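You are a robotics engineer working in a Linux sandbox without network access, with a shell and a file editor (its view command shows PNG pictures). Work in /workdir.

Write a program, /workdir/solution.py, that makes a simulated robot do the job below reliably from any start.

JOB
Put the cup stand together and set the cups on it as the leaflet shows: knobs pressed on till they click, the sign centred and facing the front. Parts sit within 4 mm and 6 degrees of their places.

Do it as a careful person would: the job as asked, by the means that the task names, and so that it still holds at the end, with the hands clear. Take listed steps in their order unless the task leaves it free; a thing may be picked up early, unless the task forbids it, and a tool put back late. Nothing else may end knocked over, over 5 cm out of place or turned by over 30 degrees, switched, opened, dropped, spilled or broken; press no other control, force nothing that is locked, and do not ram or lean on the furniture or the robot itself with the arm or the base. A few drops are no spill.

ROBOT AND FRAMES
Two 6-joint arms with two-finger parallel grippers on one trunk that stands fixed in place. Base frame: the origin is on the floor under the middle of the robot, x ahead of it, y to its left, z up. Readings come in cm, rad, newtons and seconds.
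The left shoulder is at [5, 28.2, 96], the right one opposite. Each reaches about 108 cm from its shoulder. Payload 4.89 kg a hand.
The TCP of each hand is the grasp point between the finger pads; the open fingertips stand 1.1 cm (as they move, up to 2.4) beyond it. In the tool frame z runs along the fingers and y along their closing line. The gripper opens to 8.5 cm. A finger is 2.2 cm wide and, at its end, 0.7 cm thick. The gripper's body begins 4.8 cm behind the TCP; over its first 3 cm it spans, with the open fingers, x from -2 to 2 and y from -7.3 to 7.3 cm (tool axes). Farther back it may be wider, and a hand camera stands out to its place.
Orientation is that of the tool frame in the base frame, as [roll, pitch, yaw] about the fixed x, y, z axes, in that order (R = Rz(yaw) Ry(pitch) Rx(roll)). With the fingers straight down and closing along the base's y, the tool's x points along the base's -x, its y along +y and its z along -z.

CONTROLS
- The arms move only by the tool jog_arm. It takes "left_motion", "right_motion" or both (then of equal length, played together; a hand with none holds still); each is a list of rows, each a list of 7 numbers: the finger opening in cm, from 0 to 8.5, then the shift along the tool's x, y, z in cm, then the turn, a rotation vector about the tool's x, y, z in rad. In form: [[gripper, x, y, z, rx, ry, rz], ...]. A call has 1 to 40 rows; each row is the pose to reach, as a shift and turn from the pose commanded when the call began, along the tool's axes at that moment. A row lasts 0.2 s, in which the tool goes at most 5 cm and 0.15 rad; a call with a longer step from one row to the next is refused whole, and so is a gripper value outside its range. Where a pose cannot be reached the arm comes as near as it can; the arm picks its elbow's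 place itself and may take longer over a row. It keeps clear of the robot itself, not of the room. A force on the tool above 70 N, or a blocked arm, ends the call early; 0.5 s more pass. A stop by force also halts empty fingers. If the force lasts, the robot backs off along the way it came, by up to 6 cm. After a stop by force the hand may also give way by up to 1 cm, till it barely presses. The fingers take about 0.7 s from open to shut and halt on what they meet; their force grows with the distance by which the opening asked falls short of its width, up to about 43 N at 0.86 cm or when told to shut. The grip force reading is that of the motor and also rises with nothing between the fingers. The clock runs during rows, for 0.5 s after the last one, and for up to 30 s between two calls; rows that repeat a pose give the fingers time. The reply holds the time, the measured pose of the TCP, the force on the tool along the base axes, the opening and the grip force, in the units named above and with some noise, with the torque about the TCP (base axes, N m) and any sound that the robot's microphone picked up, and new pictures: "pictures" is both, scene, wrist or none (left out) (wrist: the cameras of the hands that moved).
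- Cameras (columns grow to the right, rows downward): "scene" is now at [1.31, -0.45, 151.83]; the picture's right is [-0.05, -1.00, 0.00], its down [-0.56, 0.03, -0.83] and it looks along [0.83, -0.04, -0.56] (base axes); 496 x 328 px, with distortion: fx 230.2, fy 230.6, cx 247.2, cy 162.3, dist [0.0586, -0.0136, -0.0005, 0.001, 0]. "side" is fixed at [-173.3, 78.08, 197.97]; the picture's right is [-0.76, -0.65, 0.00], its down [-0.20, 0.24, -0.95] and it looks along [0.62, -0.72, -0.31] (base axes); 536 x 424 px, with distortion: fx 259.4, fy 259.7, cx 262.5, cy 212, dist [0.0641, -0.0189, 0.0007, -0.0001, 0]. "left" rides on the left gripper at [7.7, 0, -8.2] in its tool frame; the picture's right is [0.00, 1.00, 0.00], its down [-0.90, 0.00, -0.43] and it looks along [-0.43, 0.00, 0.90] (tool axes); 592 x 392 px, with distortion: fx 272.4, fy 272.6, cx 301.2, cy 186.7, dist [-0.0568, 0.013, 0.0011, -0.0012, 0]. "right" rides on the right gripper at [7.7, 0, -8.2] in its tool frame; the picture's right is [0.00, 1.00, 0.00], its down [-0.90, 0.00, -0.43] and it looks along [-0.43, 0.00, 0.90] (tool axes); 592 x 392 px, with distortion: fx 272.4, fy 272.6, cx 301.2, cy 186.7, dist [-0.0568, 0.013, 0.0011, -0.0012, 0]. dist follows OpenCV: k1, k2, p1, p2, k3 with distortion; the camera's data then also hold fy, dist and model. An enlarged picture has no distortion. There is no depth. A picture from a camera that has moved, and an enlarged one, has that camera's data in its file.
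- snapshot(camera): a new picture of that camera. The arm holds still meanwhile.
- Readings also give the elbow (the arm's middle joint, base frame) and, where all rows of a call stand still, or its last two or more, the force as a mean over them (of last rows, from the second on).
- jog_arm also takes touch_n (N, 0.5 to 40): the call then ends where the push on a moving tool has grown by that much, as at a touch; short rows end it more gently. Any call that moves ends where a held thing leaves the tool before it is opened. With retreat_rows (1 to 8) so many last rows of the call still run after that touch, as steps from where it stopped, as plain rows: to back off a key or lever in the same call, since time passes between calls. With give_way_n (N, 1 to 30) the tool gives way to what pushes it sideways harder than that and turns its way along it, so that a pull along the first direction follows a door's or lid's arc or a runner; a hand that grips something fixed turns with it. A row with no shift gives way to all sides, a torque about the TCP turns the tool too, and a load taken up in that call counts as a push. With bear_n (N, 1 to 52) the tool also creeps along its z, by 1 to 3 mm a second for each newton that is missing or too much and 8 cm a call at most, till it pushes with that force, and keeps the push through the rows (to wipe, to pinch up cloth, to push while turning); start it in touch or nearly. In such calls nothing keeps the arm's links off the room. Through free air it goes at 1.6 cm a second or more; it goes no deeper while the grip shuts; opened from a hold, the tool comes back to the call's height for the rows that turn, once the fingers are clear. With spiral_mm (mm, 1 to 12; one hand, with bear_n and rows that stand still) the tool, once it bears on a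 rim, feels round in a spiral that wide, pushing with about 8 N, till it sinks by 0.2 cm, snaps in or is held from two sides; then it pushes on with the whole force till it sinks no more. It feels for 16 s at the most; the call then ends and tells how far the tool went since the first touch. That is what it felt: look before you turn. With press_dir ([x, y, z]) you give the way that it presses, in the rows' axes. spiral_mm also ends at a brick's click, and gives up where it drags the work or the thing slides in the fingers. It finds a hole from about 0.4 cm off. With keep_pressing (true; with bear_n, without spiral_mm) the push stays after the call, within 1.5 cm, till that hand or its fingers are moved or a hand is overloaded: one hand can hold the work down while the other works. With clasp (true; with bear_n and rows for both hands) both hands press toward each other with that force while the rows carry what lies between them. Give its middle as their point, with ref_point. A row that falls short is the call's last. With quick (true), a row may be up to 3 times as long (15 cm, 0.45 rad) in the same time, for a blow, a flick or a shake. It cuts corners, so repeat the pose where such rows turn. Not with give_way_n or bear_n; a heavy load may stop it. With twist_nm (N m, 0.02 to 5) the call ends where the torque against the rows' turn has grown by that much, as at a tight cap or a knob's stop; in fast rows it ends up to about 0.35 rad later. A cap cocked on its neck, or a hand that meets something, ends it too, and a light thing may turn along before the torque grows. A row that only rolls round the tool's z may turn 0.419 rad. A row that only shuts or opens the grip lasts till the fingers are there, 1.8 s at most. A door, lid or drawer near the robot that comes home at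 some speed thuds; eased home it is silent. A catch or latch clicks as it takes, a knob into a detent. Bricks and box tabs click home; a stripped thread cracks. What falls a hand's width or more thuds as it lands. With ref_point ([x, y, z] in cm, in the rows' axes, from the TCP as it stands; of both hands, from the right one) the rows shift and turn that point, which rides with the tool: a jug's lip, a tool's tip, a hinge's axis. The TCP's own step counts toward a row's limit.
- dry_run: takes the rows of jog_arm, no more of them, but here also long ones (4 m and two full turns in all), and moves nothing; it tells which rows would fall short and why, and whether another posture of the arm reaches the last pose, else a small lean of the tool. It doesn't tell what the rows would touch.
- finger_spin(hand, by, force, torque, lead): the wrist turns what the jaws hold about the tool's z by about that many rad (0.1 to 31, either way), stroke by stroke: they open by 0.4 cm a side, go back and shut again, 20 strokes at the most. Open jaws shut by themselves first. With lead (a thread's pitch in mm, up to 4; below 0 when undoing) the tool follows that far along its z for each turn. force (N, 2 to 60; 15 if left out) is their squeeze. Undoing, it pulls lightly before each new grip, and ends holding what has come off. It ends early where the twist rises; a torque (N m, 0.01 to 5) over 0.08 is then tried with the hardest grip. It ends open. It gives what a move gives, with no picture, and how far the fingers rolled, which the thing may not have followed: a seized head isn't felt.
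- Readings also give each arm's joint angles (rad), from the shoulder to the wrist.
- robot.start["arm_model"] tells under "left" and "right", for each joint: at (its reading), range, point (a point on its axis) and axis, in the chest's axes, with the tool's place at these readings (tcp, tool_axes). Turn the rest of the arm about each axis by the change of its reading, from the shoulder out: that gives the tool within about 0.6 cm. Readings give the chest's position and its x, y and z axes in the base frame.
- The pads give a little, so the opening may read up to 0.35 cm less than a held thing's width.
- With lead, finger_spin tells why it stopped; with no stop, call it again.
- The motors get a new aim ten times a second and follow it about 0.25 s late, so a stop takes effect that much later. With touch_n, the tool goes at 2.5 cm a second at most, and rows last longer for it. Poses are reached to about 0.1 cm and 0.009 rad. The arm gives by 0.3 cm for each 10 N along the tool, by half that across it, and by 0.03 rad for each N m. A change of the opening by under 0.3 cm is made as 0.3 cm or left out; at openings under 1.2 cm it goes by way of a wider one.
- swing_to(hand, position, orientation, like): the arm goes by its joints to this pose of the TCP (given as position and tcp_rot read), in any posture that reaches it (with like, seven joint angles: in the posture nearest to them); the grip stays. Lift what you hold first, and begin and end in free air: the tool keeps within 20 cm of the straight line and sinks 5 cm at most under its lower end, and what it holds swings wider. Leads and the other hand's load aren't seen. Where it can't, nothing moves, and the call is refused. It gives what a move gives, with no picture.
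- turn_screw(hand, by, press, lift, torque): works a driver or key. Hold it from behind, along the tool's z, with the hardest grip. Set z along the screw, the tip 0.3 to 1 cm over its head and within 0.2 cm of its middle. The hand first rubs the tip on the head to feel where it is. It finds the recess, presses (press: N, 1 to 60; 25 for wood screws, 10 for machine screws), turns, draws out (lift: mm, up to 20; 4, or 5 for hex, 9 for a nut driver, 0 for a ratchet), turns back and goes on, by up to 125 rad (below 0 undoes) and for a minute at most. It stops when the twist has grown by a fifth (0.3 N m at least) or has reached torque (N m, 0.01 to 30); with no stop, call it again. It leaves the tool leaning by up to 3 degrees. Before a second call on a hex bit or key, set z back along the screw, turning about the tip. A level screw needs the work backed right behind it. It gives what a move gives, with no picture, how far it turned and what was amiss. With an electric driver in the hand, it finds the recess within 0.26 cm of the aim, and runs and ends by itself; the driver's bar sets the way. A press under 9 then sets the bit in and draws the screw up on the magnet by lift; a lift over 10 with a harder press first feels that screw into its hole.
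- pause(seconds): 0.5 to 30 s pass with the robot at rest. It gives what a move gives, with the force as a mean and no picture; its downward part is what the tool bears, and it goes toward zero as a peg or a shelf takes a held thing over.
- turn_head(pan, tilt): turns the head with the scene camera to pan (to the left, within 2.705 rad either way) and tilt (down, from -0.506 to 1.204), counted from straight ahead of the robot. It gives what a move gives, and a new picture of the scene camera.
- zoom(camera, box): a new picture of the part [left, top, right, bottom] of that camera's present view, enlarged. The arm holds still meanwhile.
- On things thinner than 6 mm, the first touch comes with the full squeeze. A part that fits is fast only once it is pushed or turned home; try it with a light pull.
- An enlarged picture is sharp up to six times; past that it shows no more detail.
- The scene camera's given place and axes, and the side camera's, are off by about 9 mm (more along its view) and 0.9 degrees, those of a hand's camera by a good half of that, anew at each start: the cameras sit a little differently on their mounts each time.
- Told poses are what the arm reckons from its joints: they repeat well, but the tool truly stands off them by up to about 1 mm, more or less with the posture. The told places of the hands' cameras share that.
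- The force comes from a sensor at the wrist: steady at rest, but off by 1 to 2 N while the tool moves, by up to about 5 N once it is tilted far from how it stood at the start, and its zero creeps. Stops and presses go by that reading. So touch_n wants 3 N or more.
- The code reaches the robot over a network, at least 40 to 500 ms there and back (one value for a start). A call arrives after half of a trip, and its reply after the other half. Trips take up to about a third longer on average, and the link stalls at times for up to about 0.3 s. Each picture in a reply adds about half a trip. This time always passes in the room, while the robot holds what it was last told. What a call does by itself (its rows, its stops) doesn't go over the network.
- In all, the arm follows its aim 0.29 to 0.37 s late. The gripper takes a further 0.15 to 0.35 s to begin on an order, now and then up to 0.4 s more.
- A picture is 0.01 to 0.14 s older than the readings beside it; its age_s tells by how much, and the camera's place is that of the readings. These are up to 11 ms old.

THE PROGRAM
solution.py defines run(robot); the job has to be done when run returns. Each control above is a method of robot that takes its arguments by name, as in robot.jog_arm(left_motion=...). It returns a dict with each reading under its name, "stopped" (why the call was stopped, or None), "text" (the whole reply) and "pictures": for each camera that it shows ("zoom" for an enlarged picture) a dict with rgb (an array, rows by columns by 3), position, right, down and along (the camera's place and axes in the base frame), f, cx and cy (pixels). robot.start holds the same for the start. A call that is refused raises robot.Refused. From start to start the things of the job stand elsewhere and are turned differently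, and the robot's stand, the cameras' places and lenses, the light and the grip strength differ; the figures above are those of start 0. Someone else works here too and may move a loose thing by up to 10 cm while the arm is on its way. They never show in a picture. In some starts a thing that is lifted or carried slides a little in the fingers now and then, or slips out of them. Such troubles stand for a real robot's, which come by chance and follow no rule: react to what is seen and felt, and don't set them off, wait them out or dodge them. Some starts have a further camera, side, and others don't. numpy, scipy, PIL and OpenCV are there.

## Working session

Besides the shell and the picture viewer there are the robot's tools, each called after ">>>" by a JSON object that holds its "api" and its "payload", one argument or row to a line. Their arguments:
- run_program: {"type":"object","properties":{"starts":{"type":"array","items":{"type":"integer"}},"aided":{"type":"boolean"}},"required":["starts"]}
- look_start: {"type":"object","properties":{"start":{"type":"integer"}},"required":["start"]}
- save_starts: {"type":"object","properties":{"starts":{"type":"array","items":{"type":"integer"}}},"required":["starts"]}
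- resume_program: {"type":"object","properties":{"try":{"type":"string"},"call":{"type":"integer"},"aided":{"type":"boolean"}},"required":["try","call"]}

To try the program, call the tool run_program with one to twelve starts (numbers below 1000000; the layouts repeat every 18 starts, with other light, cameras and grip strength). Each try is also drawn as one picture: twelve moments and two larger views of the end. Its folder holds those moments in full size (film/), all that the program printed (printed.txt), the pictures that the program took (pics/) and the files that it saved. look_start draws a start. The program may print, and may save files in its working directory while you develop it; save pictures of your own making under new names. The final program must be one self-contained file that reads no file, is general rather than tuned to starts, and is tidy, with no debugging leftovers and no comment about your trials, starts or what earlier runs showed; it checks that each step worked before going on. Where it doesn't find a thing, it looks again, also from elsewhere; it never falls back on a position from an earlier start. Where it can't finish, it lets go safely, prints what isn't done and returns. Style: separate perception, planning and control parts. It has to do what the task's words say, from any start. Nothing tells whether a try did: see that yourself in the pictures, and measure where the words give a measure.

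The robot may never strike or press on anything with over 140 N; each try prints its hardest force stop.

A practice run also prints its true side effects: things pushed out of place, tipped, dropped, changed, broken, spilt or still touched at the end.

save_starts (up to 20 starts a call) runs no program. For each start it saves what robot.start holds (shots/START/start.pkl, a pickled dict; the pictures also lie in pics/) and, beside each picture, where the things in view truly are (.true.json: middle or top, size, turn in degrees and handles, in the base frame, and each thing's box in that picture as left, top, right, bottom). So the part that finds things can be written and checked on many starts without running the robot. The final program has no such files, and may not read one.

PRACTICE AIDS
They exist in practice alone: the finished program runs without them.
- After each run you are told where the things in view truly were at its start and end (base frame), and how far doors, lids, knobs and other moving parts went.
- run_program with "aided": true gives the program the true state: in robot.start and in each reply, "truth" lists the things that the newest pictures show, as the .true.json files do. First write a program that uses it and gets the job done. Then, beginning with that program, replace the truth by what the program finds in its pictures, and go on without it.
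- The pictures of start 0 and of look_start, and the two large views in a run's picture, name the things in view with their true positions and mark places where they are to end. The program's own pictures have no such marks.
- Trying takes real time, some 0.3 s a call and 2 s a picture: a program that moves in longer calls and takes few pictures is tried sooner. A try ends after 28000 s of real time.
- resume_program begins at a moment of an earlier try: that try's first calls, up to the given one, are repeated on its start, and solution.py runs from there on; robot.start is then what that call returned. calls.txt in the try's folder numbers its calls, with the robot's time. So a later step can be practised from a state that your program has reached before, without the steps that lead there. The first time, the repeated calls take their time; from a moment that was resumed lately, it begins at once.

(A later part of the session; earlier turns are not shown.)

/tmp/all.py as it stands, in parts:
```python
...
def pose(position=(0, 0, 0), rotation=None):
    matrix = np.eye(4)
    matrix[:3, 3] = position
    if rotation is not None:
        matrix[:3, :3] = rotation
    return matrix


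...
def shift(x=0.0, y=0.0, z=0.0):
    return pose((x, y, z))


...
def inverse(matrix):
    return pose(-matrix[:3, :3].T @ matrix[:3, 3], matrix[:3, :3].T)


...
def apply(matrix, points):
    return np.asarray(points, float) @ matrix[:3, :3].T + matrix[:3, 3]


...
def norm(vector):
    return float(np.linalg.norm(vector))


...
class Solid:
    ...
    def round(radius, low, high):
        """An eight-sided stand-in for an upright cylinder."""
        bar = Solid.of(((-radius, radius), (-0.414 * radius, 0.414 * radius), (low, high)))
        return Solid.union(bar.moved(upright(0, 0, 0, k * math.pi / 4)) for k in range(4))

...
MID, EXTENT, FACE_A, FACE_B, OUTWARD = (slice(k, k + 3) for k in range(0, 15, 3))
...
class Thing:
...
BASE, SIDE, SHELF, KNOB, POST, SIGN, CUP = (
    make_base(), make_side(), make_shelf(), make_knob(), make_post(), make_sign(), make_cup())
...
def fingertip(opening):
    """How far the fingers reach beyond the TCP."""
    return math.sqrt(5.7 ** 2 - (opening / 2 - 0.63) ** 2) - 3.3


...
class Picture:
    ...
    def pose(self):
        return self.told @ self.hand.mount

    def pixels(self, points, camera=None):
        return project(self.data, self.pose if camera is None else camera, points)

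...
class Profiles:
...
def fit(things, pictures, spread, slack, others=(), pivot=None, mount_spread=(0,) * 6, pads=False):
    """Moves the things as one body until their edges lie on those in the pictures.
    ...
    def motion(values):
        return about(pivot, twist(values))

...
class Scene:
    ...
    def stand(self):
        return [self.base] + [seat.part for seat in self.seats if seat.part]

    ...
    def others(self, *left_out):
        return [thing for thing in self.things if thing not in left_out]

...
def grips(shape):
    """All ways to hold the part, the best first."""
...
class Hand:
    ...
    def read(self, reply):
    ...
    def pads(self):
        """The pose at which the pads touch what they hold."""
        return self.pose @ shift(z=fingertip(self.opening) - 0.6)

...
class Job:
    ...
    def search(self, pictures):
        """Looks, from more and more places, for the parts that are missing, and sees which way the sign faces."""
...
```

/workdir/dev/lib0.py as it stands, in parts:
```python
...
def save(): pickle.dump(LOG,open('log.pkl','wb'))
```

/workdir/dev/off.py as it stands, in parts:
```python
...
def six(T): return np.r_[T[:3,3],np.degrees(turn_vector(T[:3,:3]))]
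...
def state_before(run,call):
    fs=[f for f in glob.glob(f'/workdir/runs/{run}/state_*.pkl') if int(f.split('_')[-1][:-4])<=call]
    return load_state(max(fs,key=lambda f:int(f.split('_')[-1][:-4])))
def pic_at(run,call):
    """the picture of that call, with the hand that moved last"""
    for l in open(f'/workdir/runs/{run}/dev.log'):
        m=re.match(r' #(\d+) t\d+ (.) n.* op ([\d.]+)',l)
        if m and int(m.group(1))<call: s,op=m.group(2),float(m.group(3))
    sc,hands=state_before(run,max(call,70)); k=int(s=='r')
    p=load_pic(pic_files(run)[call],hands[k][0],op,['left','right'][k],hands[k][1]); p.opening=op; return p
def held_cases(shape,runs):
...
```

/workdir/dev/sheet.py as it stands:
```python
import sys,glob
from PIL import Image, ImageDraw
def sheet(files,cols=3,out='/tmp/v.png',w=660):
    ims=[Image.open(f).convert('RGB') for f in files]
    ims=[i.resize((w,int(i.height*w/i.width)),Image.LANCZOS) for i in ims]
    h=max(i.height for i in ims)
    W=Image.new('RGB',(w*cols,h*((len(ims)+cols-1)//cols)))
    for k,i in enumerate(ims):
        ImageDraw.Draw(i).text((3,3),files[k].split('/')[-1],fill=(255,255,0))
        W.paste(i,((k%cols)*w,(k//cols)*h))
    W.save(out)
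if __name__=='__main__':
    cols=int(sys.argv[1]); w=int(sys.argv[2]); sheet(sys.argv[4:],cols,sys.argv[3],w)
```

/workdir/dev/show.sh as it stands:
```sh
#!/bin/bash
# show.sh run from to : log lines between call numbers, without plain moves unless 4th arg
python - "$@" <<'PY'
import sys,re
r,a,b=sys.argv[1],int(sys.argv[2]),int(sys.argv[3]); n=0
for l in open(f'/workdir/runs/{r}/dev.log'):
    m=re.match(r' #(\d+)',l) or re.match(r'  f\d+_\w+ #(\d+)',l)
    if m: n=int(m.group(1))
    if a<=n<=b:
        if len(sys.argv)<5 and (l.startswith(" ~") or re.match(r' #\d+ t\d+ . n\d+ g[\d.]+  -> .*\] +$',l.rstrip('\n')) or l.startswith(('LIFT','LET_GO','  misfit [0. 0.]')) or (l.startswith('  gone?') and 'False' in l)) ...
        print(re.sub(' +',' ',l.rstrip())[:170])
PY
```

```bash
cd /workdir/dev && cat off.py | head -80; ls /workdir/shots | head -40 | tr '\n' ' '
```

```text
"""offline helpers"""
import sys, glob, pickle, time, types
from PIL import Image
SRC=''.join(open(f).read() for f in sorted(glob.glob('/workdir/dev/src/*.py')))
exec(compile(SRC,'/tmp/all.py','exec')); open('/tmp/all.py','w').write(SRC)
np.set_printoptions(precision=2,suppress=True,linewidth=200)
def load_log(path):
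    D=pickle.load(open(path,'rb')); hands={s:types.SimpleNamespace(side=s,mount=np.eye(4)) for s in('left','right')}
    pics=[]
    for d in D['log']:
        p=Picture(d['data'],hands[d['side']],fingers(d['opening']).grown(.3).moved(d['pose'])); p.tag=d['tag']; p.tool=d['pose']; pics.append(p)
    return D['truth'],hands,pics
def true_things(truth,z=73):
    out=[]
    for t in truth:
        for key,sh in (('stand base',BASE),('stepped',SIDE),('post',POST),('shelf',SHELF),('sipping cup',CUP),('cup sign',SIGN),('black knob',KNOB)):
            if key in t['name']:
                out.append(Thing(sh,upright(*t['centre'][:2],t['foot_top_z'][0],math.radians(t['yaw'])),t['name'].split()[0] if sh is CUP else ''))
    return out
def overlay(p,things,others=(),k=1.5):
    im=(255*np.clip(p.rgb*(110/p.rgb.mean())/255,0,1)**.8).astype(np.uint8); im=cv2.resize(im,None,fx=k,fy=k,interpolation=cv2.INTER_CUBIC)
    if things:
        r=visible_edges(things,others,p,p.pose[:3,3])
        for u in p.pixels(r[:,MID]) if len(r) else []: cv2.circle(im,tuple(np.round(((u+.5)*k-.5)*16).astype(int)),20,(0,255,0),-1,cv2.LINE_AA,4)
    return im
def sheet(ims,cols,path='/tmp/s.png',w=None):
    w=w or ims[0].shape[1]; h=int(ims[0].shape[0]*w/ims[0].shape[1])
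    ims=[cv2.resize(i,(w,h),interpolation=cv2.INTER_AREA) for i in ims]
    while len(ims)%cols: ims.append(ims[0]*0)
    Image.fromarray(np.vstack([np.hstack(ims[i:i+cols]) for i in range(0,len(ims),cols)])).save(path)
def six(T): return np.r_[T[:3,3],np.degrees(turn_vector(T[:3,:3]))]
def load_scenes():
    out={}; names={s.name:s for s in (BASE,SIDE,SHELF,KNOB,POST,SIGN,CUP,RACK,HOLDER)}
    for k,(table,leaf,things) in pickle.load(open('/workdir/dev/scenes.pkl','rb')).items():
        sc=Scene(73.); sc.bare=GRID[...,1]<46; sc.table=table; sc.leaflet=Thing(LEAFLET,leaf); sc.things=[Thing(names[n],P.copy(),c) for n,P,c in things]; sc.base=sc.things[0]; sc.centre=sc.base.pose[:2,3].copy()
        for t in sc.things:
            if t.shape is SIGN and t.pose[0,1]<0: t.pose=t.pose@upright(0,0,0,math.pi)
        out[k]=sc
    return out
ARMS=[types.SimpleNamespace(side=s,arm=Arm(s)) for s in('left','right')]
import json
NAMES={s.name:s for s in (BASE,SIDE,SHELF,KNOB,POST,SIGN,CUP,RACK,HOLDER)}
def load_pic(path,mount,opening,side='left',tint=None):
    d=json.load(open(path[:-4]+'.json')); d['rgb']=np.asarray(Image.open(path).convert('RGB'))
    tool=rigid(pose(d['position'],np.array([d['right'],d['down'],d['along']]).T))@inverse(CAMERA)
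    h=types.SimpleNamespace(side=side,mount=mount,table_tint=tint,pose=tool,opening=opening)
    p=Picture(d,h); p.tool=tool; return p
def load_state(path):
    D=pickle.load(open(path,'rb')); sc=Scene(D['height']); sc.table=D['table']; sc.centre=D['centre']; sc.bare=D.get('bare',np.ones(GRID.shape[:2],bool)); sc.leaflet=Thing(LEAFLET,D['leaflet'])
    sc.things=[Thing(NAMES[n],rigid(P),c) for n,P,c in D['things']]; sc.base=sc.things[D['base']]
    for s,k in zip(sc.seats,D['parts']): s.part=None if k is None else sc.things[k]
    return sc,D['hands']
def load_survey(run):
    hands={s:types.SimpleNamespace(side=s,mount=np.eye(4),table_tint=None) for s in('left','right')}; out=[]
    fs=[f for f in sorted(glob.glob(f'/workdir/runs/{run}/pics/*.png')) if '/000_' not in f]
    for f,side in zip(fs,'llrrllllrrrr'):
        p=load_pic(f,None,8.5); p.hand=hands['left' if side=='l' else 'right']; out.append(p)
    return hands,out
import re,functools
@functools.cache
def pic_files(run):
    calls=[int(l.split()[0]) for l in open(f'/workdir/runs/{run}/calls.txt') if l.split()[-1] in('zoom','snapshot')]
    fs=[f for f in sorted(glob.glob(f'/workdir/runs/{run}/pics/*.png'),key=lambda f:int(f.split('/')[-1].split('_')[0])) if '/000_' not in f]
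    return dict(zip(calls,fs))
def state_before(run,call):
    fs=[f for f in glob.glob(f'/workdir/runs/{run}/state_*.pkl') if int(f.split('_')[-1][:-4])<=call]
    return load_state(max(fs,key=lambda f:int(f.split('_')[-1][:-4])))
def pic_at(run,call):
    """the picture of that call, with the hand that moved last"""
    for l in open(f'/workdir/runs/{run}/dev.log'):
        m=re.match(r' #(\d+) t\d+ (.) n.* op ([\d.]+)',l)
        if m and int(m.group(1))<call: s,op=m.group(2),float(m.group(3))
    sc,hands=state_before(run,max(call,70)); k=int(s=='r')
    p=load_pic(pic_files(run)[call],hands[k][0],op,['left','right'][k],hands[k][1]); p.opening=op; return p
def held_cases(shape,runs):
    out=[]
    for run in runs:
        first=False
        for l in open(f'/workdir/runs/{run}/dev.log'):
            m=re.match(r'BRING (.*?) (left|right) cost \S+ grip \[(.*?)\] tilt (\S+)',l)
0 1 10 11 12 13 14 15 16 17 2 3 4 5 6 7 8 9 
```

```bash
cd /workdir/runs && L=$(grep -n "^FILL sign" 020_start115/dev.log | head -1 | cut -d: -f1); sed -n "$L,+75p" 020_start115/dev.log | cut -c1-150 | grep -v "^ #[0-9]* t[0-9]* . n[0-9]* g[0-9.]*  ->" ; ls 020_start115 | grep -i "sign"
```

```text
FILL sign [ 0.    9.7  17.15]
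BRING sign right cost 4.6 grip [ 2.09 -0.    4.18] tilt 0.15 sign [ 0.    9.7  17.15]
TAKE sign right cost 4.6 grip [ 2.09 -0.    4.18] tilt 0.15
 #486 t1196 r n7 g2.2 {'touch_n': 12.5} -> [ 72.   -38.32  82.31] op 2.21 F [0.5, 1.6, 1.0] T [-0.25, 0.09, 0.01]  
  f114_sign #487 sup 1.00/1.00 n 31 d [-0.07  0.14  0.    0.    0.   -0.12] OK
 #489 t1200 r n7 g2.2 {'touch_n': 5.0} -> [ 72.04 -38.33  77.72] op 2.21 F [0.5, 1.9, 0.4] T [-0.27, 0.08, 0.0]  
LIFT
LINE_UP sign [ 0.    9.7  17.15]
  f115_heldsign #493 sup 0.66/0.61 n 19 d [-0.   -0.01 -0.    0.04  0.    0.02] OK
  f116_base #493 sup 0.93/0.91 n 335 d [-0.06 -0.02  0.    0.    0.    0.02] OK
INSERT sign [ 0.    9.7  17.15]
 #497 t1220 r n36 g0.0 {'touch_n': 5.0} -> [ 88.62 -10.39  95.39] op 0.48 F [0.7, 1.3, 1.3] T [-0.19, 0.12, 0.02] stopped in row 25 (right hand): TOUC
 #498 t1222 r n5 g0.0 {'bear_n': 12} -> [ 88.63 -10.39  95.38] op 0.48 F [0.6, 1.7, 10.5] T [-0.21, 0.18, 0.02]  
  SEATED sign right False 3 [-0.    0.02  2.92] toolx [ 0.99  0.   -0.15]
LINE_UP sign [ 0.    9.7  17.15]
  f117_heldsign #500 sup 0.61/0.54 n 18 d [-0.   -0.05 -0.    0.04  0.    0.01] OK
  f118_base #500 sup 0.90/0.86 n 327 d [-0.01  0.02  0.    0.    0.    0.01] OK
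  f119_heldsign #504 sup 0.64/0.58 n 18 d [-0.   -0.01 -0.    0.05  0.01  0.02] OK
  f120_base #504 sup 0.92/0.89 n 333 d [-0.01 -0.01  0.    0.    0.   -0.01] OK
INSERT sign [ 0.    9.7  17.15]
 #508 t1239 r n36 g0.0 {'touch_n': 5.0} -> [ 88.56 -10.38  95.38] op 0.48 F [-0.6, 0.3, 1.2] T [-0.02, -0.07, -0.02] stopped in row 25 (right hand): T
 #509 t1241 r n5 g0.0 {'bear_n': 12} -> [ 88.61 -10.39  95.37] op 0.48 F [-0.9, 0.5, 11.6] T [-0.04, -0.03, -0.02]  
  SEATED sign right False 3 [-0.01  0.02  2.87] toolx [ 0.99  0.   -0.15]
LINE_UP sign [ 0.    9.7  17.15]
  f121_heldsign #511 sup 0.66/0.61 n 19 d [-0.    0.01 -0.01  0.07  0.01  0.02] OK
  f122_base #511 sup 0.89/0.86 n 331 d [ 0.01 -0.01  0.    0.    0.    0.  ] OK
  f123_heldsign #515 sup 0.89/0.89 n 19 d [-0.    0.03 -0.01  0.1   0.02  0.02] OK
  f124_base #515 sup 0.91/0.88 n 319 d [-0.01  0.    0.    0.    0.   -0.01] OK
INSERT sign [ 0.    9.7  17.15]
 #519 t1258 r n36 g0.0 {'touch_n': 5.0} -> [ 88.61 -10.41  95.37] op 0.48 F [-0.4, 0.6, 0.6] T [-0.15, -0.04, -0.01] stopped in row 26 (right hand): T
 #520 t1260 r n5 g0.0 {'bear_n': 12} -> [ 88.64 -10.42  95.36] op 0.48 F [-0.6, 0.8, 11.4] T [-0.17, 0.02, -0.01]  
  SEATED sign right False 3 [-0.02  0.04  2.9 ] toolx [ 0.99  0.   -0.15]
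SETBACK the sign does not go in
LAY_DOWN
PUT_DOWN [ 72.12 -36.18  73.56]
 #525 t1276 r n7 g0.0 {'touch_n': 12.5} -> [ 72.15 -38.3   80.49] op 0.48 F [-0.8, 0.4, 0.3] T [-0.08, -0.09, -0.01]  
  f125_heldsign #526 sup 0.85/0.80 n 19 d [-0.   -0.01 -0.    0.   -0.   -0.07] OK
 #530 t1283 r n28 g0.0 {'touch_n': 5.0} -> [ 72.05 -38.3   79.98] op 0.48 F [-1.1, 0.6, 1.2] T [-0.02, -0.1, -0.03] stopped in row 8 (right hand): TOU
SETBACK the sign cannot be set down
LAY_DOWN
 #531 t1284 r n12 g0.0 {'touch_n': 5.0} -> [ 72.04 -38.31  79.98] op 0.48 F [-0.9, 0.1, 0.5] T [-0.06, -0.13, -0.03] stopped in row 3 (right hand): TO
LOOK_AGAIN
f034_signholder.jpg
f054_signholder.jpg
f114_sign.jpg
f115_heldsign.jpg
f117_heldsign.jpg
f119_heldsign.jpg
f121_heldsign.jpg
f123_heldsign.jpg
f125_heldsign.jpg
f128_signholder.jpg
f129_sign.jpg
f136_sign.jpg
f137_heldsign.jpg
f139_heldsign.jpg
f141_heldsign.jpg
f144_signholder.jpg
f145_sign.jpg
f152_sign.jpg
```

```bash
cd /workdir/runs && python ../dev/sheet.py 3 620 /tmp/s.png 020_start115/f114_sign.jpg 020_start115/f115_heldsign.jpg 020_start115/f125_heldsign.jpg 020_start134/f075_heldsign.jpg 020_start134/f078_sign.jpg 020_start115/f129_sign.jpg
```

```text
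(no output)
```

View /tmp/s.png

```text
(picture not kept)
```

```bash
cd /workdir/runs && python - <<'E'
from PIL import Image
a=[Image.open(f).crop((350,0,600,596)).resize((500,1192)) for f in ['020_start115/f115_heldsign.jpg','020_start115/f123_heldsign.jpg','020_start115/f125_heldsign.jpg','020_start134/f075_heldsign.jpg']]
im=Image.new('RGB',(2000,1192))
for i,x in enumerate(a): im.paste(x,(500*i,0))
im.resize((1500,894)).save('/tmp/s.png')
E
```

```text
(no output)
```

View /tmp/s.png

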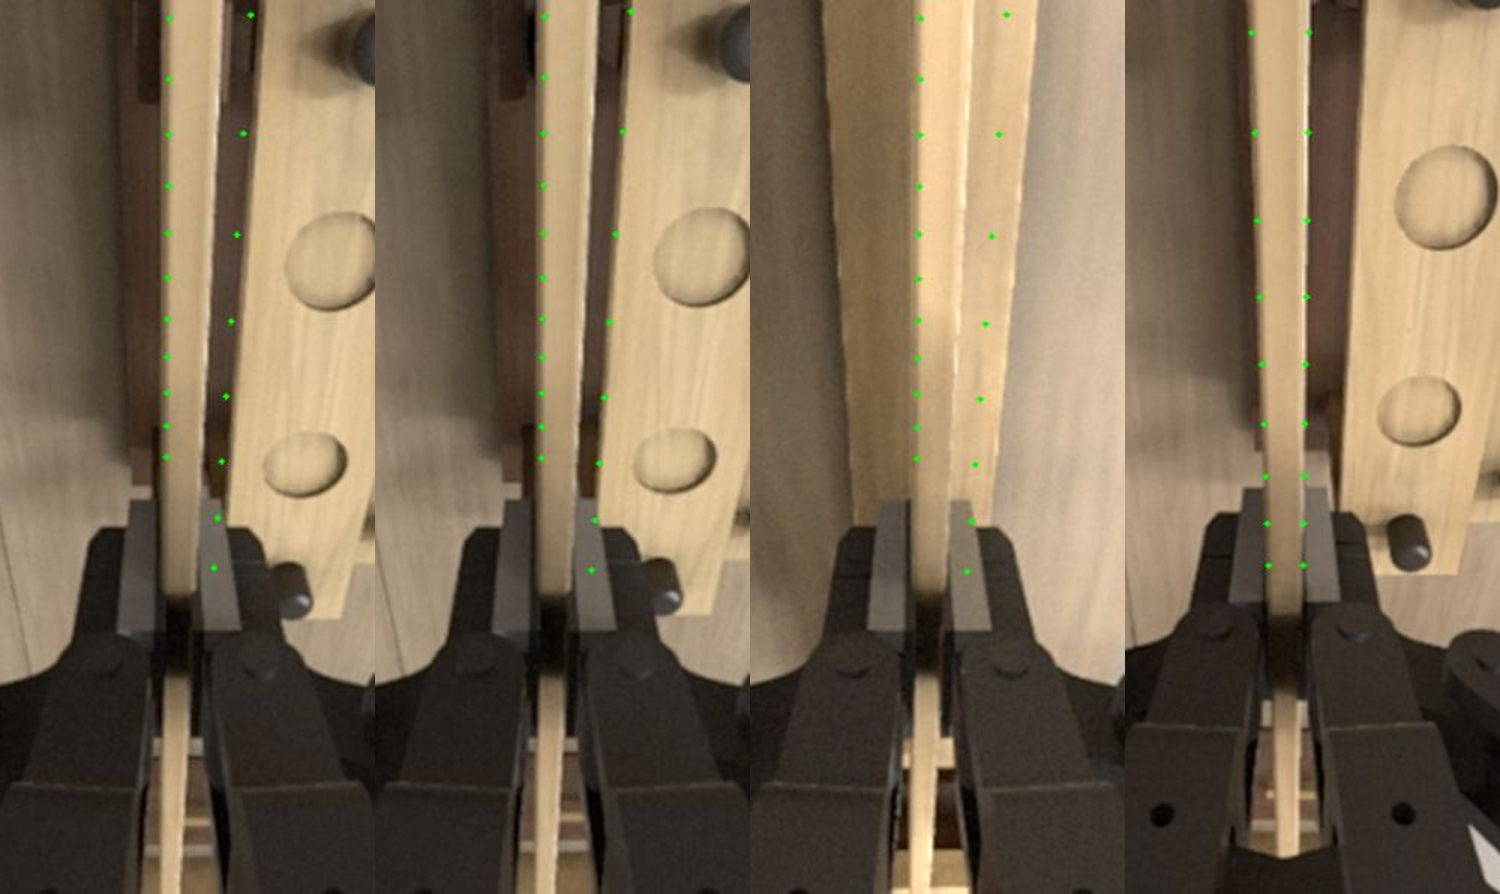

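```bash
cd /workdir/dev && grep "  base \[" ../runs/020_start115/dev.log ../runs/020_start134/dev.log; cat > /tmp/s1.py <<'E'
exec(open('/workdir/dev/off.py').read())
for run,call,g in (('020_start115',493,(2.09,0,4.18)),('020_start134',443,(0.09,0,4.18))):
    p=pic_at(run,call)
    im=(255*np.clip(p.rgb*(110/p.rgb.mean())/255,0,1)**.8).astype(np.uint8); k=3
    im=cv2.resize(im,None,fx=k,fy=k,interpolation=cv2.INTER_CUBIC)
    for u in p.pixels(p.pads[:,MID]): cv2.circle(im,tuple(np.round(((u+.5)*k-.5)*16).astype(int)),30,(255,0,0),-1,cv2.LINE_AA,4)
    cand=[gr for gr in grips(SIGN) if np.abs(gr.pose[:3,3]-g).max()<.02]
    gr=[c for c in cand if c.pose[0,0]>0][0]
    for dz,col in ((0,(0,255,0)),(1,(0,255,255)),(2,(0,0,255))):
        P=p.tool@inverse(gr.pose)@shift(z=-dz)
        pts=apply(P,[(x,y,5.5) for x in np.arange(-12,12.5,.7) for y in(-.25,.25)])
        for u in p.pixels(pts): cv2.circle(im,tuple(np.round(((u+.5)*k-.5)*16).astype(int)),24,col,-1,cv2.LINE_AA,4)
    Image.fromarray(im[:,700:1150]).save(f'/tmp/{run}.png')
a=[Image.open(f'/tmp/{r}.png') for r in('020_start115','020_start134')]
im=Image.new('RGB',(900,a[0].size[1])); im.paste(a[0],(0,0)); im.paste(a[1],(450,0)); im.save('/tmp/s.png')
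E
python /tmp/s1.py
```

```text
../runs/020_start115/dev.log:  base [ 88.17  -6.65  72.96  -0.    -0.   -91.38] [array([-0.17, -0.08, -0.37,  0.4 , -0.13, -0.3 ]), array([-0.45,  0.29,  0.62,  0.4 ,  0.33,  0.1 ])]
../runs/020_start134/dev.log:  base [ 86.8   -1.3   72.96   0.     0.   -87.97] [array([ 0.26,  0.66,  0.41, -0.43,  0.15, -0.16]), array([ 0.08,  0.33, -0.43,  0.05, -0.05,  0.38])]
```

View /tmp/s.png

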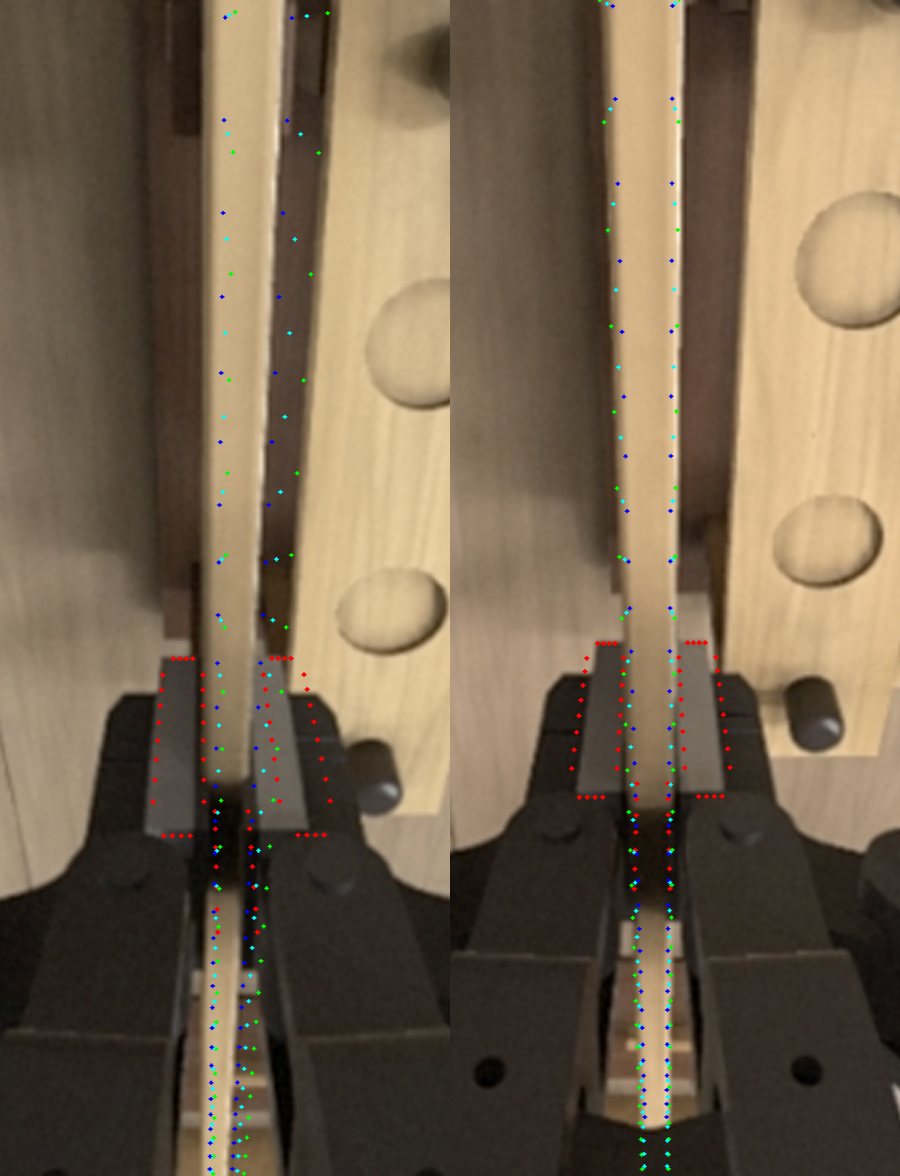

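```bash
cd /workdir/dev && sed -n 76,140p off.py; cat /tmp/h1.py; cat sub.py; grep -h "SEATED sign" ../runs/0{13,14,15,16,17,18,19,20}*/dev.log | awk '{print $4,$8,$9,$10}' | tr '\n' ';' | cut -c1-1500
```

```text
    out=[]
    for run in runs:
        first=False
        for l in open(f'/workdir/runs/{run}/dev.log'):
            m=re.match(r'BRING (.*?) (left|right) cost \S+ grip \[(.*?)\] tilt (\S+)',l)
            if m:
                name=m.group(1); pos=np.array(m.group(3).split(),float); first=name.endswith(shape.name)
                if first: g=min(grips(shape),key=lambda g:norm(g.pose[:3,3]-pos)+abs(math.acos(min(1,-g.pose[2,2]))-float(m.group(4)))); tilt=float(m.group(4))*np.sign(g.pose[0,2]+1e-9)
            m=re.match(r'  f\d+_held\w+ #(\d+)',l)
            if m and first: out.append((run,int(m.group(1)),name,g,tilt)); first=False
    return out
RUNS16=[f'016_start{k}' for k in (114,115,118,119,121,122,124)]
exec(open('/workdir/dev/off.py').read())
shape=NAMES[sys.argv[1]]; runs=[r.split('/')[-1] for r in sorted(glob.glob('/workdir/runs/'+sys.argv[2]+'*')) if glob.glob(r+'/state*')]
_f=fit; L=[]
def fit(*a,**k):
    m=_f(*a,**k); L.append((m,a[0][0].pose)); return m
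ims=[]
for run,call,name,g,tilt in held_cases(shape,runs):
    p=pic_at(run,call); sc,_=state_before(run,call); sc.things=[t for t in sc.things if t in sc.stand()]
    cands=[h for h in grips(shape) if norm(h.pose[:3,3]-g.pose[:3,3])<.02 and abs(h.pose[2,2]-g.pose[2,2])<.01]
    g=max(cands,key=lambda h:((p.tool@inverse(h.pose))[2,2].round(2), abs((inverse(sc.base.pose)@p.tool@inverse(h.pose))[0,0]) if shape is not SIDE else (inverse(sc.base.pose)@p.tool@inverse(h.pose))[0,0]))
    t=Thing(shape,p.tool@inverse(g.pose),name.split()[0] if shape is CUP else ''); pads=p.tool@shift(z=fingertip(p.opening)-.6); b=t.pose.copy(); L.clear()
    ok=track_load(sc,t,[p],pads); d=six(inverse(pads)@t.pose@inverse(b)@pads)
    best=max(L,key=lambda e:e[0].support); d2=six(inverse(pads)@best[0].motion@best[1]@inverse(b)@pads)
    if len(sys.argv)<4 or np.abs(d[:3]).max()>.15 or np.abs(d[3:]).max()>.7 or L[0][0].support<.8:
        print(run[-3:],call,p.opening,f'held {L[0][0].support:.2f}/{L[0][0].weakest:.2f}',d,f'best {best[0].support:.2f}/{best[0].weakest:.2f}',d2[[2,3,4]],flush=True)
        ims.append(overlay(p,[t],sc.others(t)))
sheet(ims[:24],6,w=330)
def sub(p,*pairs):
    p='/workdir/dev/'+p; s=open(p).read()
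    for a,b in pairs:
        assert s.count(a)>=1,(p,a)
        s=s.replace(a,b)
    open(p,'w').write(s)
def between(p,a,b,new):
    p='/workdir/dev/'+p; s=open(p).read(); i=s.index(a); j=s.index(b,i) if b else len(s)
    open(p,'w').write(s[:i]+new+s[j:])
True 0.04] toolx [;False 3.54] toolx [;True 0.38] toolx [;True 0.09] toolx [-0.99;True -0.01 0.03] toolx;True 0.85] toolx [-0.96;True -0.01 0.04] toolx;False 2.88] toolx [;True 0.58] toolx [;True -0.09 -0.03] toolx;True -0. ] toolx;True 0.04] toolx [-0.99;False 2.92] toolx [;False 2.87] toolx [;False 2.9 ] toolx;True -0.01 0.05] toolx;True 0.06] toolx [;True 0.04] toolx [;True -0.01 0. ];True 0.09] toolx [;True 0.06] toolx [;True 0.1 ] toolx;True 0.05 -0. ];True 0.03] toolx [-0.99;True 0.01] toolx [;grep: ../runs/017*/dev.log: No such file or directory
grep: ../runs/019*/dev.log: No such file or directory
```

```bash
cd /workdir/dev && cat > /tmp/s2.py <<'E'
exec(open('/workdir/dev/off.py').read())
shape=SIGN; runs=[r.split('/')[-1] for r in sorted(glob.glob('/workdir/runs/0[12]*')) if glob.glob(r+'/state*') and int(r.split('/')[-1][:3])>=14]
for run,call,name,g,tilt in held_cases(shape,runs):
    try: p=pic_at(run,call); sc,_=state_before(run,call)
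    except Exception as e: print(run,e); continue
    sc.things=[t for t in sc.things if t in sc.stand()]
    cands=[h for h in grips(shape) if norm(h.pose[:3,3]-g.pose[:3,3])<.02 and abs(h.pose[2,2]-g.pose[2,2])<.01]
    g=max(cands,key=lambda h:(p.tool@inverse(h.pose))[2,2].round(2))
    pads=p.tool@shift(z=fingertip(p.opening)-.6); b=p.tool@inverse(g.pose); out=[]
    for down in (0,1.5):
        t=Thing(shape,shift(z=-down)@b)
        m=fit([t],[p],(0.05,0.2,1.5,0.006,0.005,0.006),0.5,sc.others(t),pads); d=six(inverse(pads)@m.motion@t.pose@inverse(b)@pads)
        out.append(f'{m.support:.2f} y{d[1]:5.2f} z{d[2]:5.2f}')
    # touch
    L=open(f'/workdir/runs/{run}/dev.log').read(); s=L[L.index(f'#{call} sup'):]; m=re.search(r'SEATED sign \w+ (\w+) \d* ?\[(.*?)\]',s)
    print(run,call,f'tilt {tilt:.2f}',out,m and (m.group(1),m.group(2).split()[-1]))
E
python /tmp/s2.py
```

```text
016_start114 354 tilt -0.15 ['1.00 y-0.02 z-0.28', '1.00 y-0.03 z-0.29'] None
016_start115 363 tilt -0.15 ['1.00 y-0.02 z 1.49', '1.00 y-0.01 z 1.59'] None
016_start118 390 tilt -0.15 ['1.00 y-0.05 z 0.25', '1.00 y-0.05 z 0.29'] None
016_start119 360 tilt -0.30 ['0.94 y-0.10 z 0.18', '1.00 y-0.10 z 0.07'] None
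016_start121 320 tilt 0.30 ['1.00 y-0.01 z-0.03', '1.00 y 0.00 z 0.07'] None
016_start121 352 tilt 0.00 ['1.00 y 0.00 z 0.09', '1.00 y 0.01 z 0.23'] None
016_start122 350 tilt 0.45 ['0.85 y-0.00 z-0.20', '0.76 y-0.04 z 2.29'] None
016_start124 384 tilt -0.30 ['1.00 y-0.02 z-0.09', '1.00 y-0.02 z-0.19'] None
018_start113 402 tilt -0.15 ['1.00 y 0.05 z 0.55', '1.00 y 0.07 z 0.68'] ('True', '0.04')
018_start115 386 tilt -0.15 ['1.00 y-0.00 z 1.37', '1.00 y 0.00 z 1.46'] ('False', '3.54')
018_start115 421 tilt -0.15 ['1.00 y-0.00 z 1.38', '1.00 y 0.00 z 1.48'] ('False', '3.54')
018_start115 456 tilt -0.15 ['1.00 y-0.00 z 1.42', '1.00 y 0.00 z 1.51'] ('False', '3.54')
018_start115 498 tilt -0.15 ['0.89 y-0.05 z-0.34', '1.00 y-0.01 z 2.36'] ('True', '0.38')
018_start116 381 tilt 0.15 ['1.00 y-0.03 z 0.12', '0.88 y-0.03 z 0.20'] ('True', '0.09')
018_start119 455 tilt -0.15 ['1.00 y-0.05 z 0.15', '1.00 y-0.04 z 0.18'] ('True', '0.03')
018_start120 323 tilt -0.30 ['1.00 y-0.03 z 1.18', '1.00 y-0.04 z 1.17'] ('True', '0.85')
018_start123 374 tilt -0.15 ['1.00 y 0.01 z-0.15', '1.00 y 0.02 z-0.11'] ('True', '0.04')
018_start125 408 tilt -0.15 ['1.00 y 0.02 z 1.39', '1.00 y 0.02 z 1.45'] ('False', '2.88')
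018_start126 293 tilt 0.60 ['1.00 y 0.05 z 0.02', '0.97 y 0.04 z-0.53'] ('True', '-0.03')
018_start127 384 tilt -0.15 ['1.00 y 0.02 z 0.41', '1.00 y 0.03 z 0.46'] ('True', '-0.')
018_start128 391 tilt -0.15 ['1.00 y-0.05 z 0.00', '1.00 y-0.05 z 0.07'] ('True', '0.04')
020_start115 493 tilt -0.15 ['0.81 y-0.06 z-0.85', '0.95 y-0.02 z 2.44'] ('False', '2.92')
020_start115 555 tilt -0.15 ['0.90 y-0.20 z 0.62', '1.00 y-0.19 z 0.97'] None
020_start117 485 tilt 0.00 ['1.00 y 0.00 z-0.05', '1.00 y 0.00 z 0.00'] ('True', '0.05')
020_start119 443 tilt -0.30 ['1.00 y 0.03 z-0.23', '1.00 y 0.06 z 0.13'] ('True', '0.06')
020_start125 444 tilt -0.15 ['1.00 y-0.00 z 0.22', '1.00 y-0.01 z 0.39'] ('True', '0.04')
020_start129 427 tilt 0.30 ['1.00 y-0.01 z 0.08', '1.00 y-0.01 z 0.04'] ('True', '0.')
020_start131 512 tilt -0.15 ['1.00 y-0.03 z-0.10', '0.95 y 0.05 z 0.83'] ('True', '0.09')
020_start132 432 tilt -0.15 ['1.00 y 0.04 z 0.20', '1.00 y 0.04 z 0.29'] ('True', '0.06')
020_start133 429 tilt -0.15 ['1.00 y-0.02 z 0.17', '1.00 y-0.02 z 0.18'] ('True', '0.1')
020_start134 443 tilt -0.15 ['1.00 y 0.02 z 0.19', '1.00 y 0.03 z 0.29'] ('True', '-0.')
020_start135 405 tilt 0.15 ['1.00 y 0.02 z 0.34', '1.00 y 0.02 z 0.38'] ('True', '0.03')
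020_start136 449 tilt -0.15 ['1.00 y 0.02 z 0.43', '1.00 y 0.02 z 0.50'] ('True', '0.01')
```

```bash
cd /workdir/runs && grep "  base \[" 01[68]_start115/dev.log 020_start115/dev.log | cut -c1-220; for r in 016* 018* 020*; do awk -v r=$r '/^INSERT sign/{f=1} f&&/spiral/{print r, "spiral"} /SEATED sign|^SITS_WELL/{f=0}' $r/dev.log; done; grep -c "INSERT sign" 016*/dev.log 018*/dev.log 020*/dev.log | awk -F: '{s+=$2} END{print s}'; grep "held\(knob\|cup\|shelf\|post\|side\)" 020_start115/dev.log | awk '{print $1,$4,$7,$8,$9,$10,$11}' | head -30 | tr '\n' ';'
```

```text
016_start115/dev.log:  base [ 88.14  -6.66  72.97  -0.    -0.   -91.33] [array([-0.24, -0.12, -0.38,  0.34, -0.05, -0.22]), array([-0.47,  0.2 ,  0.63,  0.28,  0.37,  0.07])]
018_start115/dev.log:  base [ 88.15  -6.64  73.    -0.    -0.   -91.33] [array([-0.18, -0.08, -0.38,  0.36, -0.15, -0.24]), array([-0.45,  0.29,  0.6 ,  0.38,  0.36,  0.06])]
020_start115/dev.log:  base [ 88.17  -6.65  72.96  -0.    -0.   -91.38] [array([-0.17, -0.08, -0.37,  0.4 , -0.13, -0.3 ]), array([-0.45,  0.29,  0.62,  0.4 ,  0.33,  0.1 ])]
016_start121 spiral
016_start122 spiral
016_start124 spiral
36
f002_heldknob 1.00/1.00 d [ 0.04 -0.04 0.04;f005_heldknob 1.00/1.00 d [ 0.11 -0.03 0.04;f008_heldknob 1.00/1.00 d [ 0.01 -0.04 0.03;f011_heldknob 1.00/1.00 d [-0.04 -0.09 0. -0.;f014_heldknob 1.00/1.00 d [-0.04 -0.1 -0. -0.;f017_heldknob 1.00/1.00 d [-0.02 -0.1 0.1 0.;f022_heldside 0.88/0.79 d [-0.03 -0.13 -0.06 -0.07;f027_heldside 0.91/0.83 d [ 0.05 -0.16 0.02;f072_heldshelf 0.96/0.81 d [-0.07 -0.01 -0.06 0.01;f077_heldshelf 0.83/0.69 d [-0.05 0.01 0.03 -0.02;f082_heldshelf 0.92/0.84 d [-0.04 0.01 -0.06 -0.03;f087_heldknob 1.00/1.00 d [-0.06 -0.01 -0. 0.;f090_heldknob 1.00/1.00 d [-0.04 -0.09 0. -0.;f093_heldknob 1.00/1.00 d [-0.11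 -0.08 -0.04 -0.;f096_heldknob 1.00/1.00 d [-0.08 -0.13 0.21 0.;f099_heldknob 1.00/1.00 d [ 0.04 -0.02 0.04;f102_heldknob 1.00/1.00 d [-0.01 -0.07 0.02 0.;f105_heldpost 0.98/0.93 d [ 0.02 -0.09 0.03;f110_heldpost 0.89/0.87 d [-0.07 -0.18 0. -0.25;
```

```bash
cd /workdir/dev && ./show.sh 020_start115 531 700 | grep -v "_cup\|  *$^" | cut -c1-150 | head -70; tail -5 ../runs/020_start115/printed.txt | cut -c1-600
```

```text
 #531 t1284 r n12 g0.0 {'touch_n': 5.0} -> [ 72.04 -38.31 79.98] op 0.48 F [-0.9, 0.1, 0.5] T [-0.06, -0.13, -0.03] stopped in row 3 (right hand): TOU
LOOK_AGAIN
 f126_base #543 sup 0.91/0.88 n 2797 d [ 0.11 -0.08 0. 0. 0. 0.2 ] OK
 f127_rack #543 sup 0.94/0.82 n 231 d [ 0.02 -0.05 0. 0. 0. -0.03] OK
 f128_signholder #543 sup 0.74/0.71 n 152 d [ 0. 0.1 0. 0. 0. -0.22] OK
 f129_sign #543 sup 0.63/0.63 n 239 d [ 0.11 -0.03 0. 0. 0. 0.19] OK
SEARCH
 face 0.001183968735858798
 things 23 missing [] empty 7
FILL sign [ 0. 9.7 17.15]
BRING sign right cost 4.5 grip [ 2.09 -0. 4.18] tilt 0.15 sign [ 0. 9.7 17.15]
TAKE sign right cost 4.5 grip [ 2.09 -0. 4.18] tilt 0.15
 #547 t1328 r n3 g2.2 {'touch_n': 12.5} -> [ 72.1 -34.22 84.55] op 2.21 F [-0.2, 0.9, 0.2] T [-0.14, -0.02, 0.0]
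 f136_sign #548 sup 0.83/0.82 n 60 d [ 0.12 0.2 0. 0. 0. -0.75] OK
 #550 t1332 r n7 g2.2 {'touch_n': 5.0} -> [ 71.88 -34.11 80.02] op 2.21 F [0.3, 0.4, -0.1] T [-0.08, 0.05, -0.01]
LINE_UP sign [ 0. 9.7 17.15]
 f137_heldsign #555 sup 0.86/0.84 n 14 d [ 0. -0.19 0.01 -0.06 -0.02 -0.06] OK
 f138_base #555 sup 0.22/0.10 n 359 d [-0.04 0.28 0. 0. 0. -0.05] BAD
LOOK_FROM_HIGHER sign [ 0. 9.7 17.15]
 f139_heldsign #557 sup 0.88/0.86 n 16 d [ 0. -0.02 0. 0. -0. 0.05] OK
 f140_base #557 sup 0.30/0.22 n 374 d [ 0.09 -0.18 0. 0. 0. -2.55] BAD
SETBACK the sign and its seat cannot be made out
LAY_DOWN
PUT_DOWN [ 71.88 -36.21 75.83]
 #562 t1377 r n6 g0.0 {'touch_n': 12.5} -> [ 72.05 -34.06 82.97] op 0.48 F [0.2, 1.7, 3.2] T [-0.43, 0.04, -0.01]
 f141_heldsign #563 sup 0.92/0.91 n 16 d [ 0. 0.02 0.01 0.01 -0.03 0.01] OK
 #565 t1383 r n28 g0.0 {'touch_n': 5.0} -> [ 72.11 -34.13 81.05] op 0.48 F [-0.3, 0.2, 0.1] T [-0.27, -0.03, 0.0] stopped in row 19 (right hand): TOUC
SETBACK the sign cannot be set down
LAY_DOWN
 #566 t1385 r n15 g0.0 {'touch_n': 5.0} -> [ 72.16 -34.13 81.05] op 0.48 F [-0.5, 0.5, 1.0] T [-0.31, -0.06, 0.0] stopped in row 3 (right hand): TOUCH
LOOK_AGAIN
 f142_base #578 sup 0.90/0.90 n 2826 d [-2.29 -0.09 0. 0. 0. 4.94] OK
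 f143_rack #578 sup 0.91/0.80 n 242 d [ 0.02 -0.05 0. 0. 0. 0.01] OK
 f144_signholder #578 sup 0.90/0.67 n 158 d [ 0.08 0.61 0. 0. 0. -0.41] OK
 f145_sign #578 sup 0.65/0.57 n 237 d [-0.12 0.12 0. -0.01 0. -0.95] OK
SEARCH
 face 0.0015703270910307765
 things 23 missing [] empty 7
FILL sign [ 0. 9.7 17.15]
BRING sign right cost 5.7 grip [ 2.17 -0. 4.16] tilt 0.30 sign [ 0. 9.7 17.15]
TAKE sign right cost 5.7 grip [ 2.17 -0. 4.16] tilt 0.30
 #582 t1429 r n3 g2.2 {'touch_n': 12.5} -> [ 71.82 -34.18 85.55] op 2.21 F [0.8, 0.8, -0.2] T [-0.13, 0.11, -0.04]
 f152_sign #583 sup 0.61/0.54 n 63 d [ 0.05 -0.01 -0. 0.01 -0. 1.02] OK
 #585 t1432 r n6 g2.2 {'touch_n': 5.0} -> [ 71.88 -34.09 81.09] op 2.21 F [0.4, 1.1, 0.0] T [-0.16, 0.05, -0.01]
SETBACK the arm fell short
Traceback (most recent call last):
 File "solution.py", line 2295, in g
 r = f(self, *a, **k)
 File "solution.py", line 2139, in bring
 self.travel(hand, above @ inverse(hand.hold))
 ~~~~~~~~~~~^^^^^^^^^^^^^^^^^^^^^^^^^^^^^^^^^^
 File "solution.py", line 1883, in travel
 self.go(hand, goal)
 ~~~~~~~^^^^^^^^^^^^
 File "solution.py", line 1873, in go
 raise Setback("the arm fell short")
<run_path>.Setback: the arm fell short

During handling of the above exception, another exception occurred:

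Traceback (most recent call last):
 File "solution.py", line 2334, in run
 try: _run(_Robot(robot))
 ~~~~^^^^^^^^^^^^^^^
 File "solution.py", line 2217, in run
 job.do()
 ~~~~~~^^
 File "solution.py", line 1847, in do
 self.fill(seat)
 ~~~~~~~~~^^^^^^
RuntimeError: too many setbacks

calls 589 real 1696 setbacks ['#202 the shelf is not where it was', '#230 stopped in row 7 (left hand): the held thing left the tool; the commanded pose is now the measu', '#499 retry sign', '#510 retry sign', '#521 retry sign', '#521 the sign does not go in', '#530 the sign cannot be set down', '#557 the sign and its seat cannot be made out', '#565 the sign cannot be set down', '#589 the arm fell short']
```

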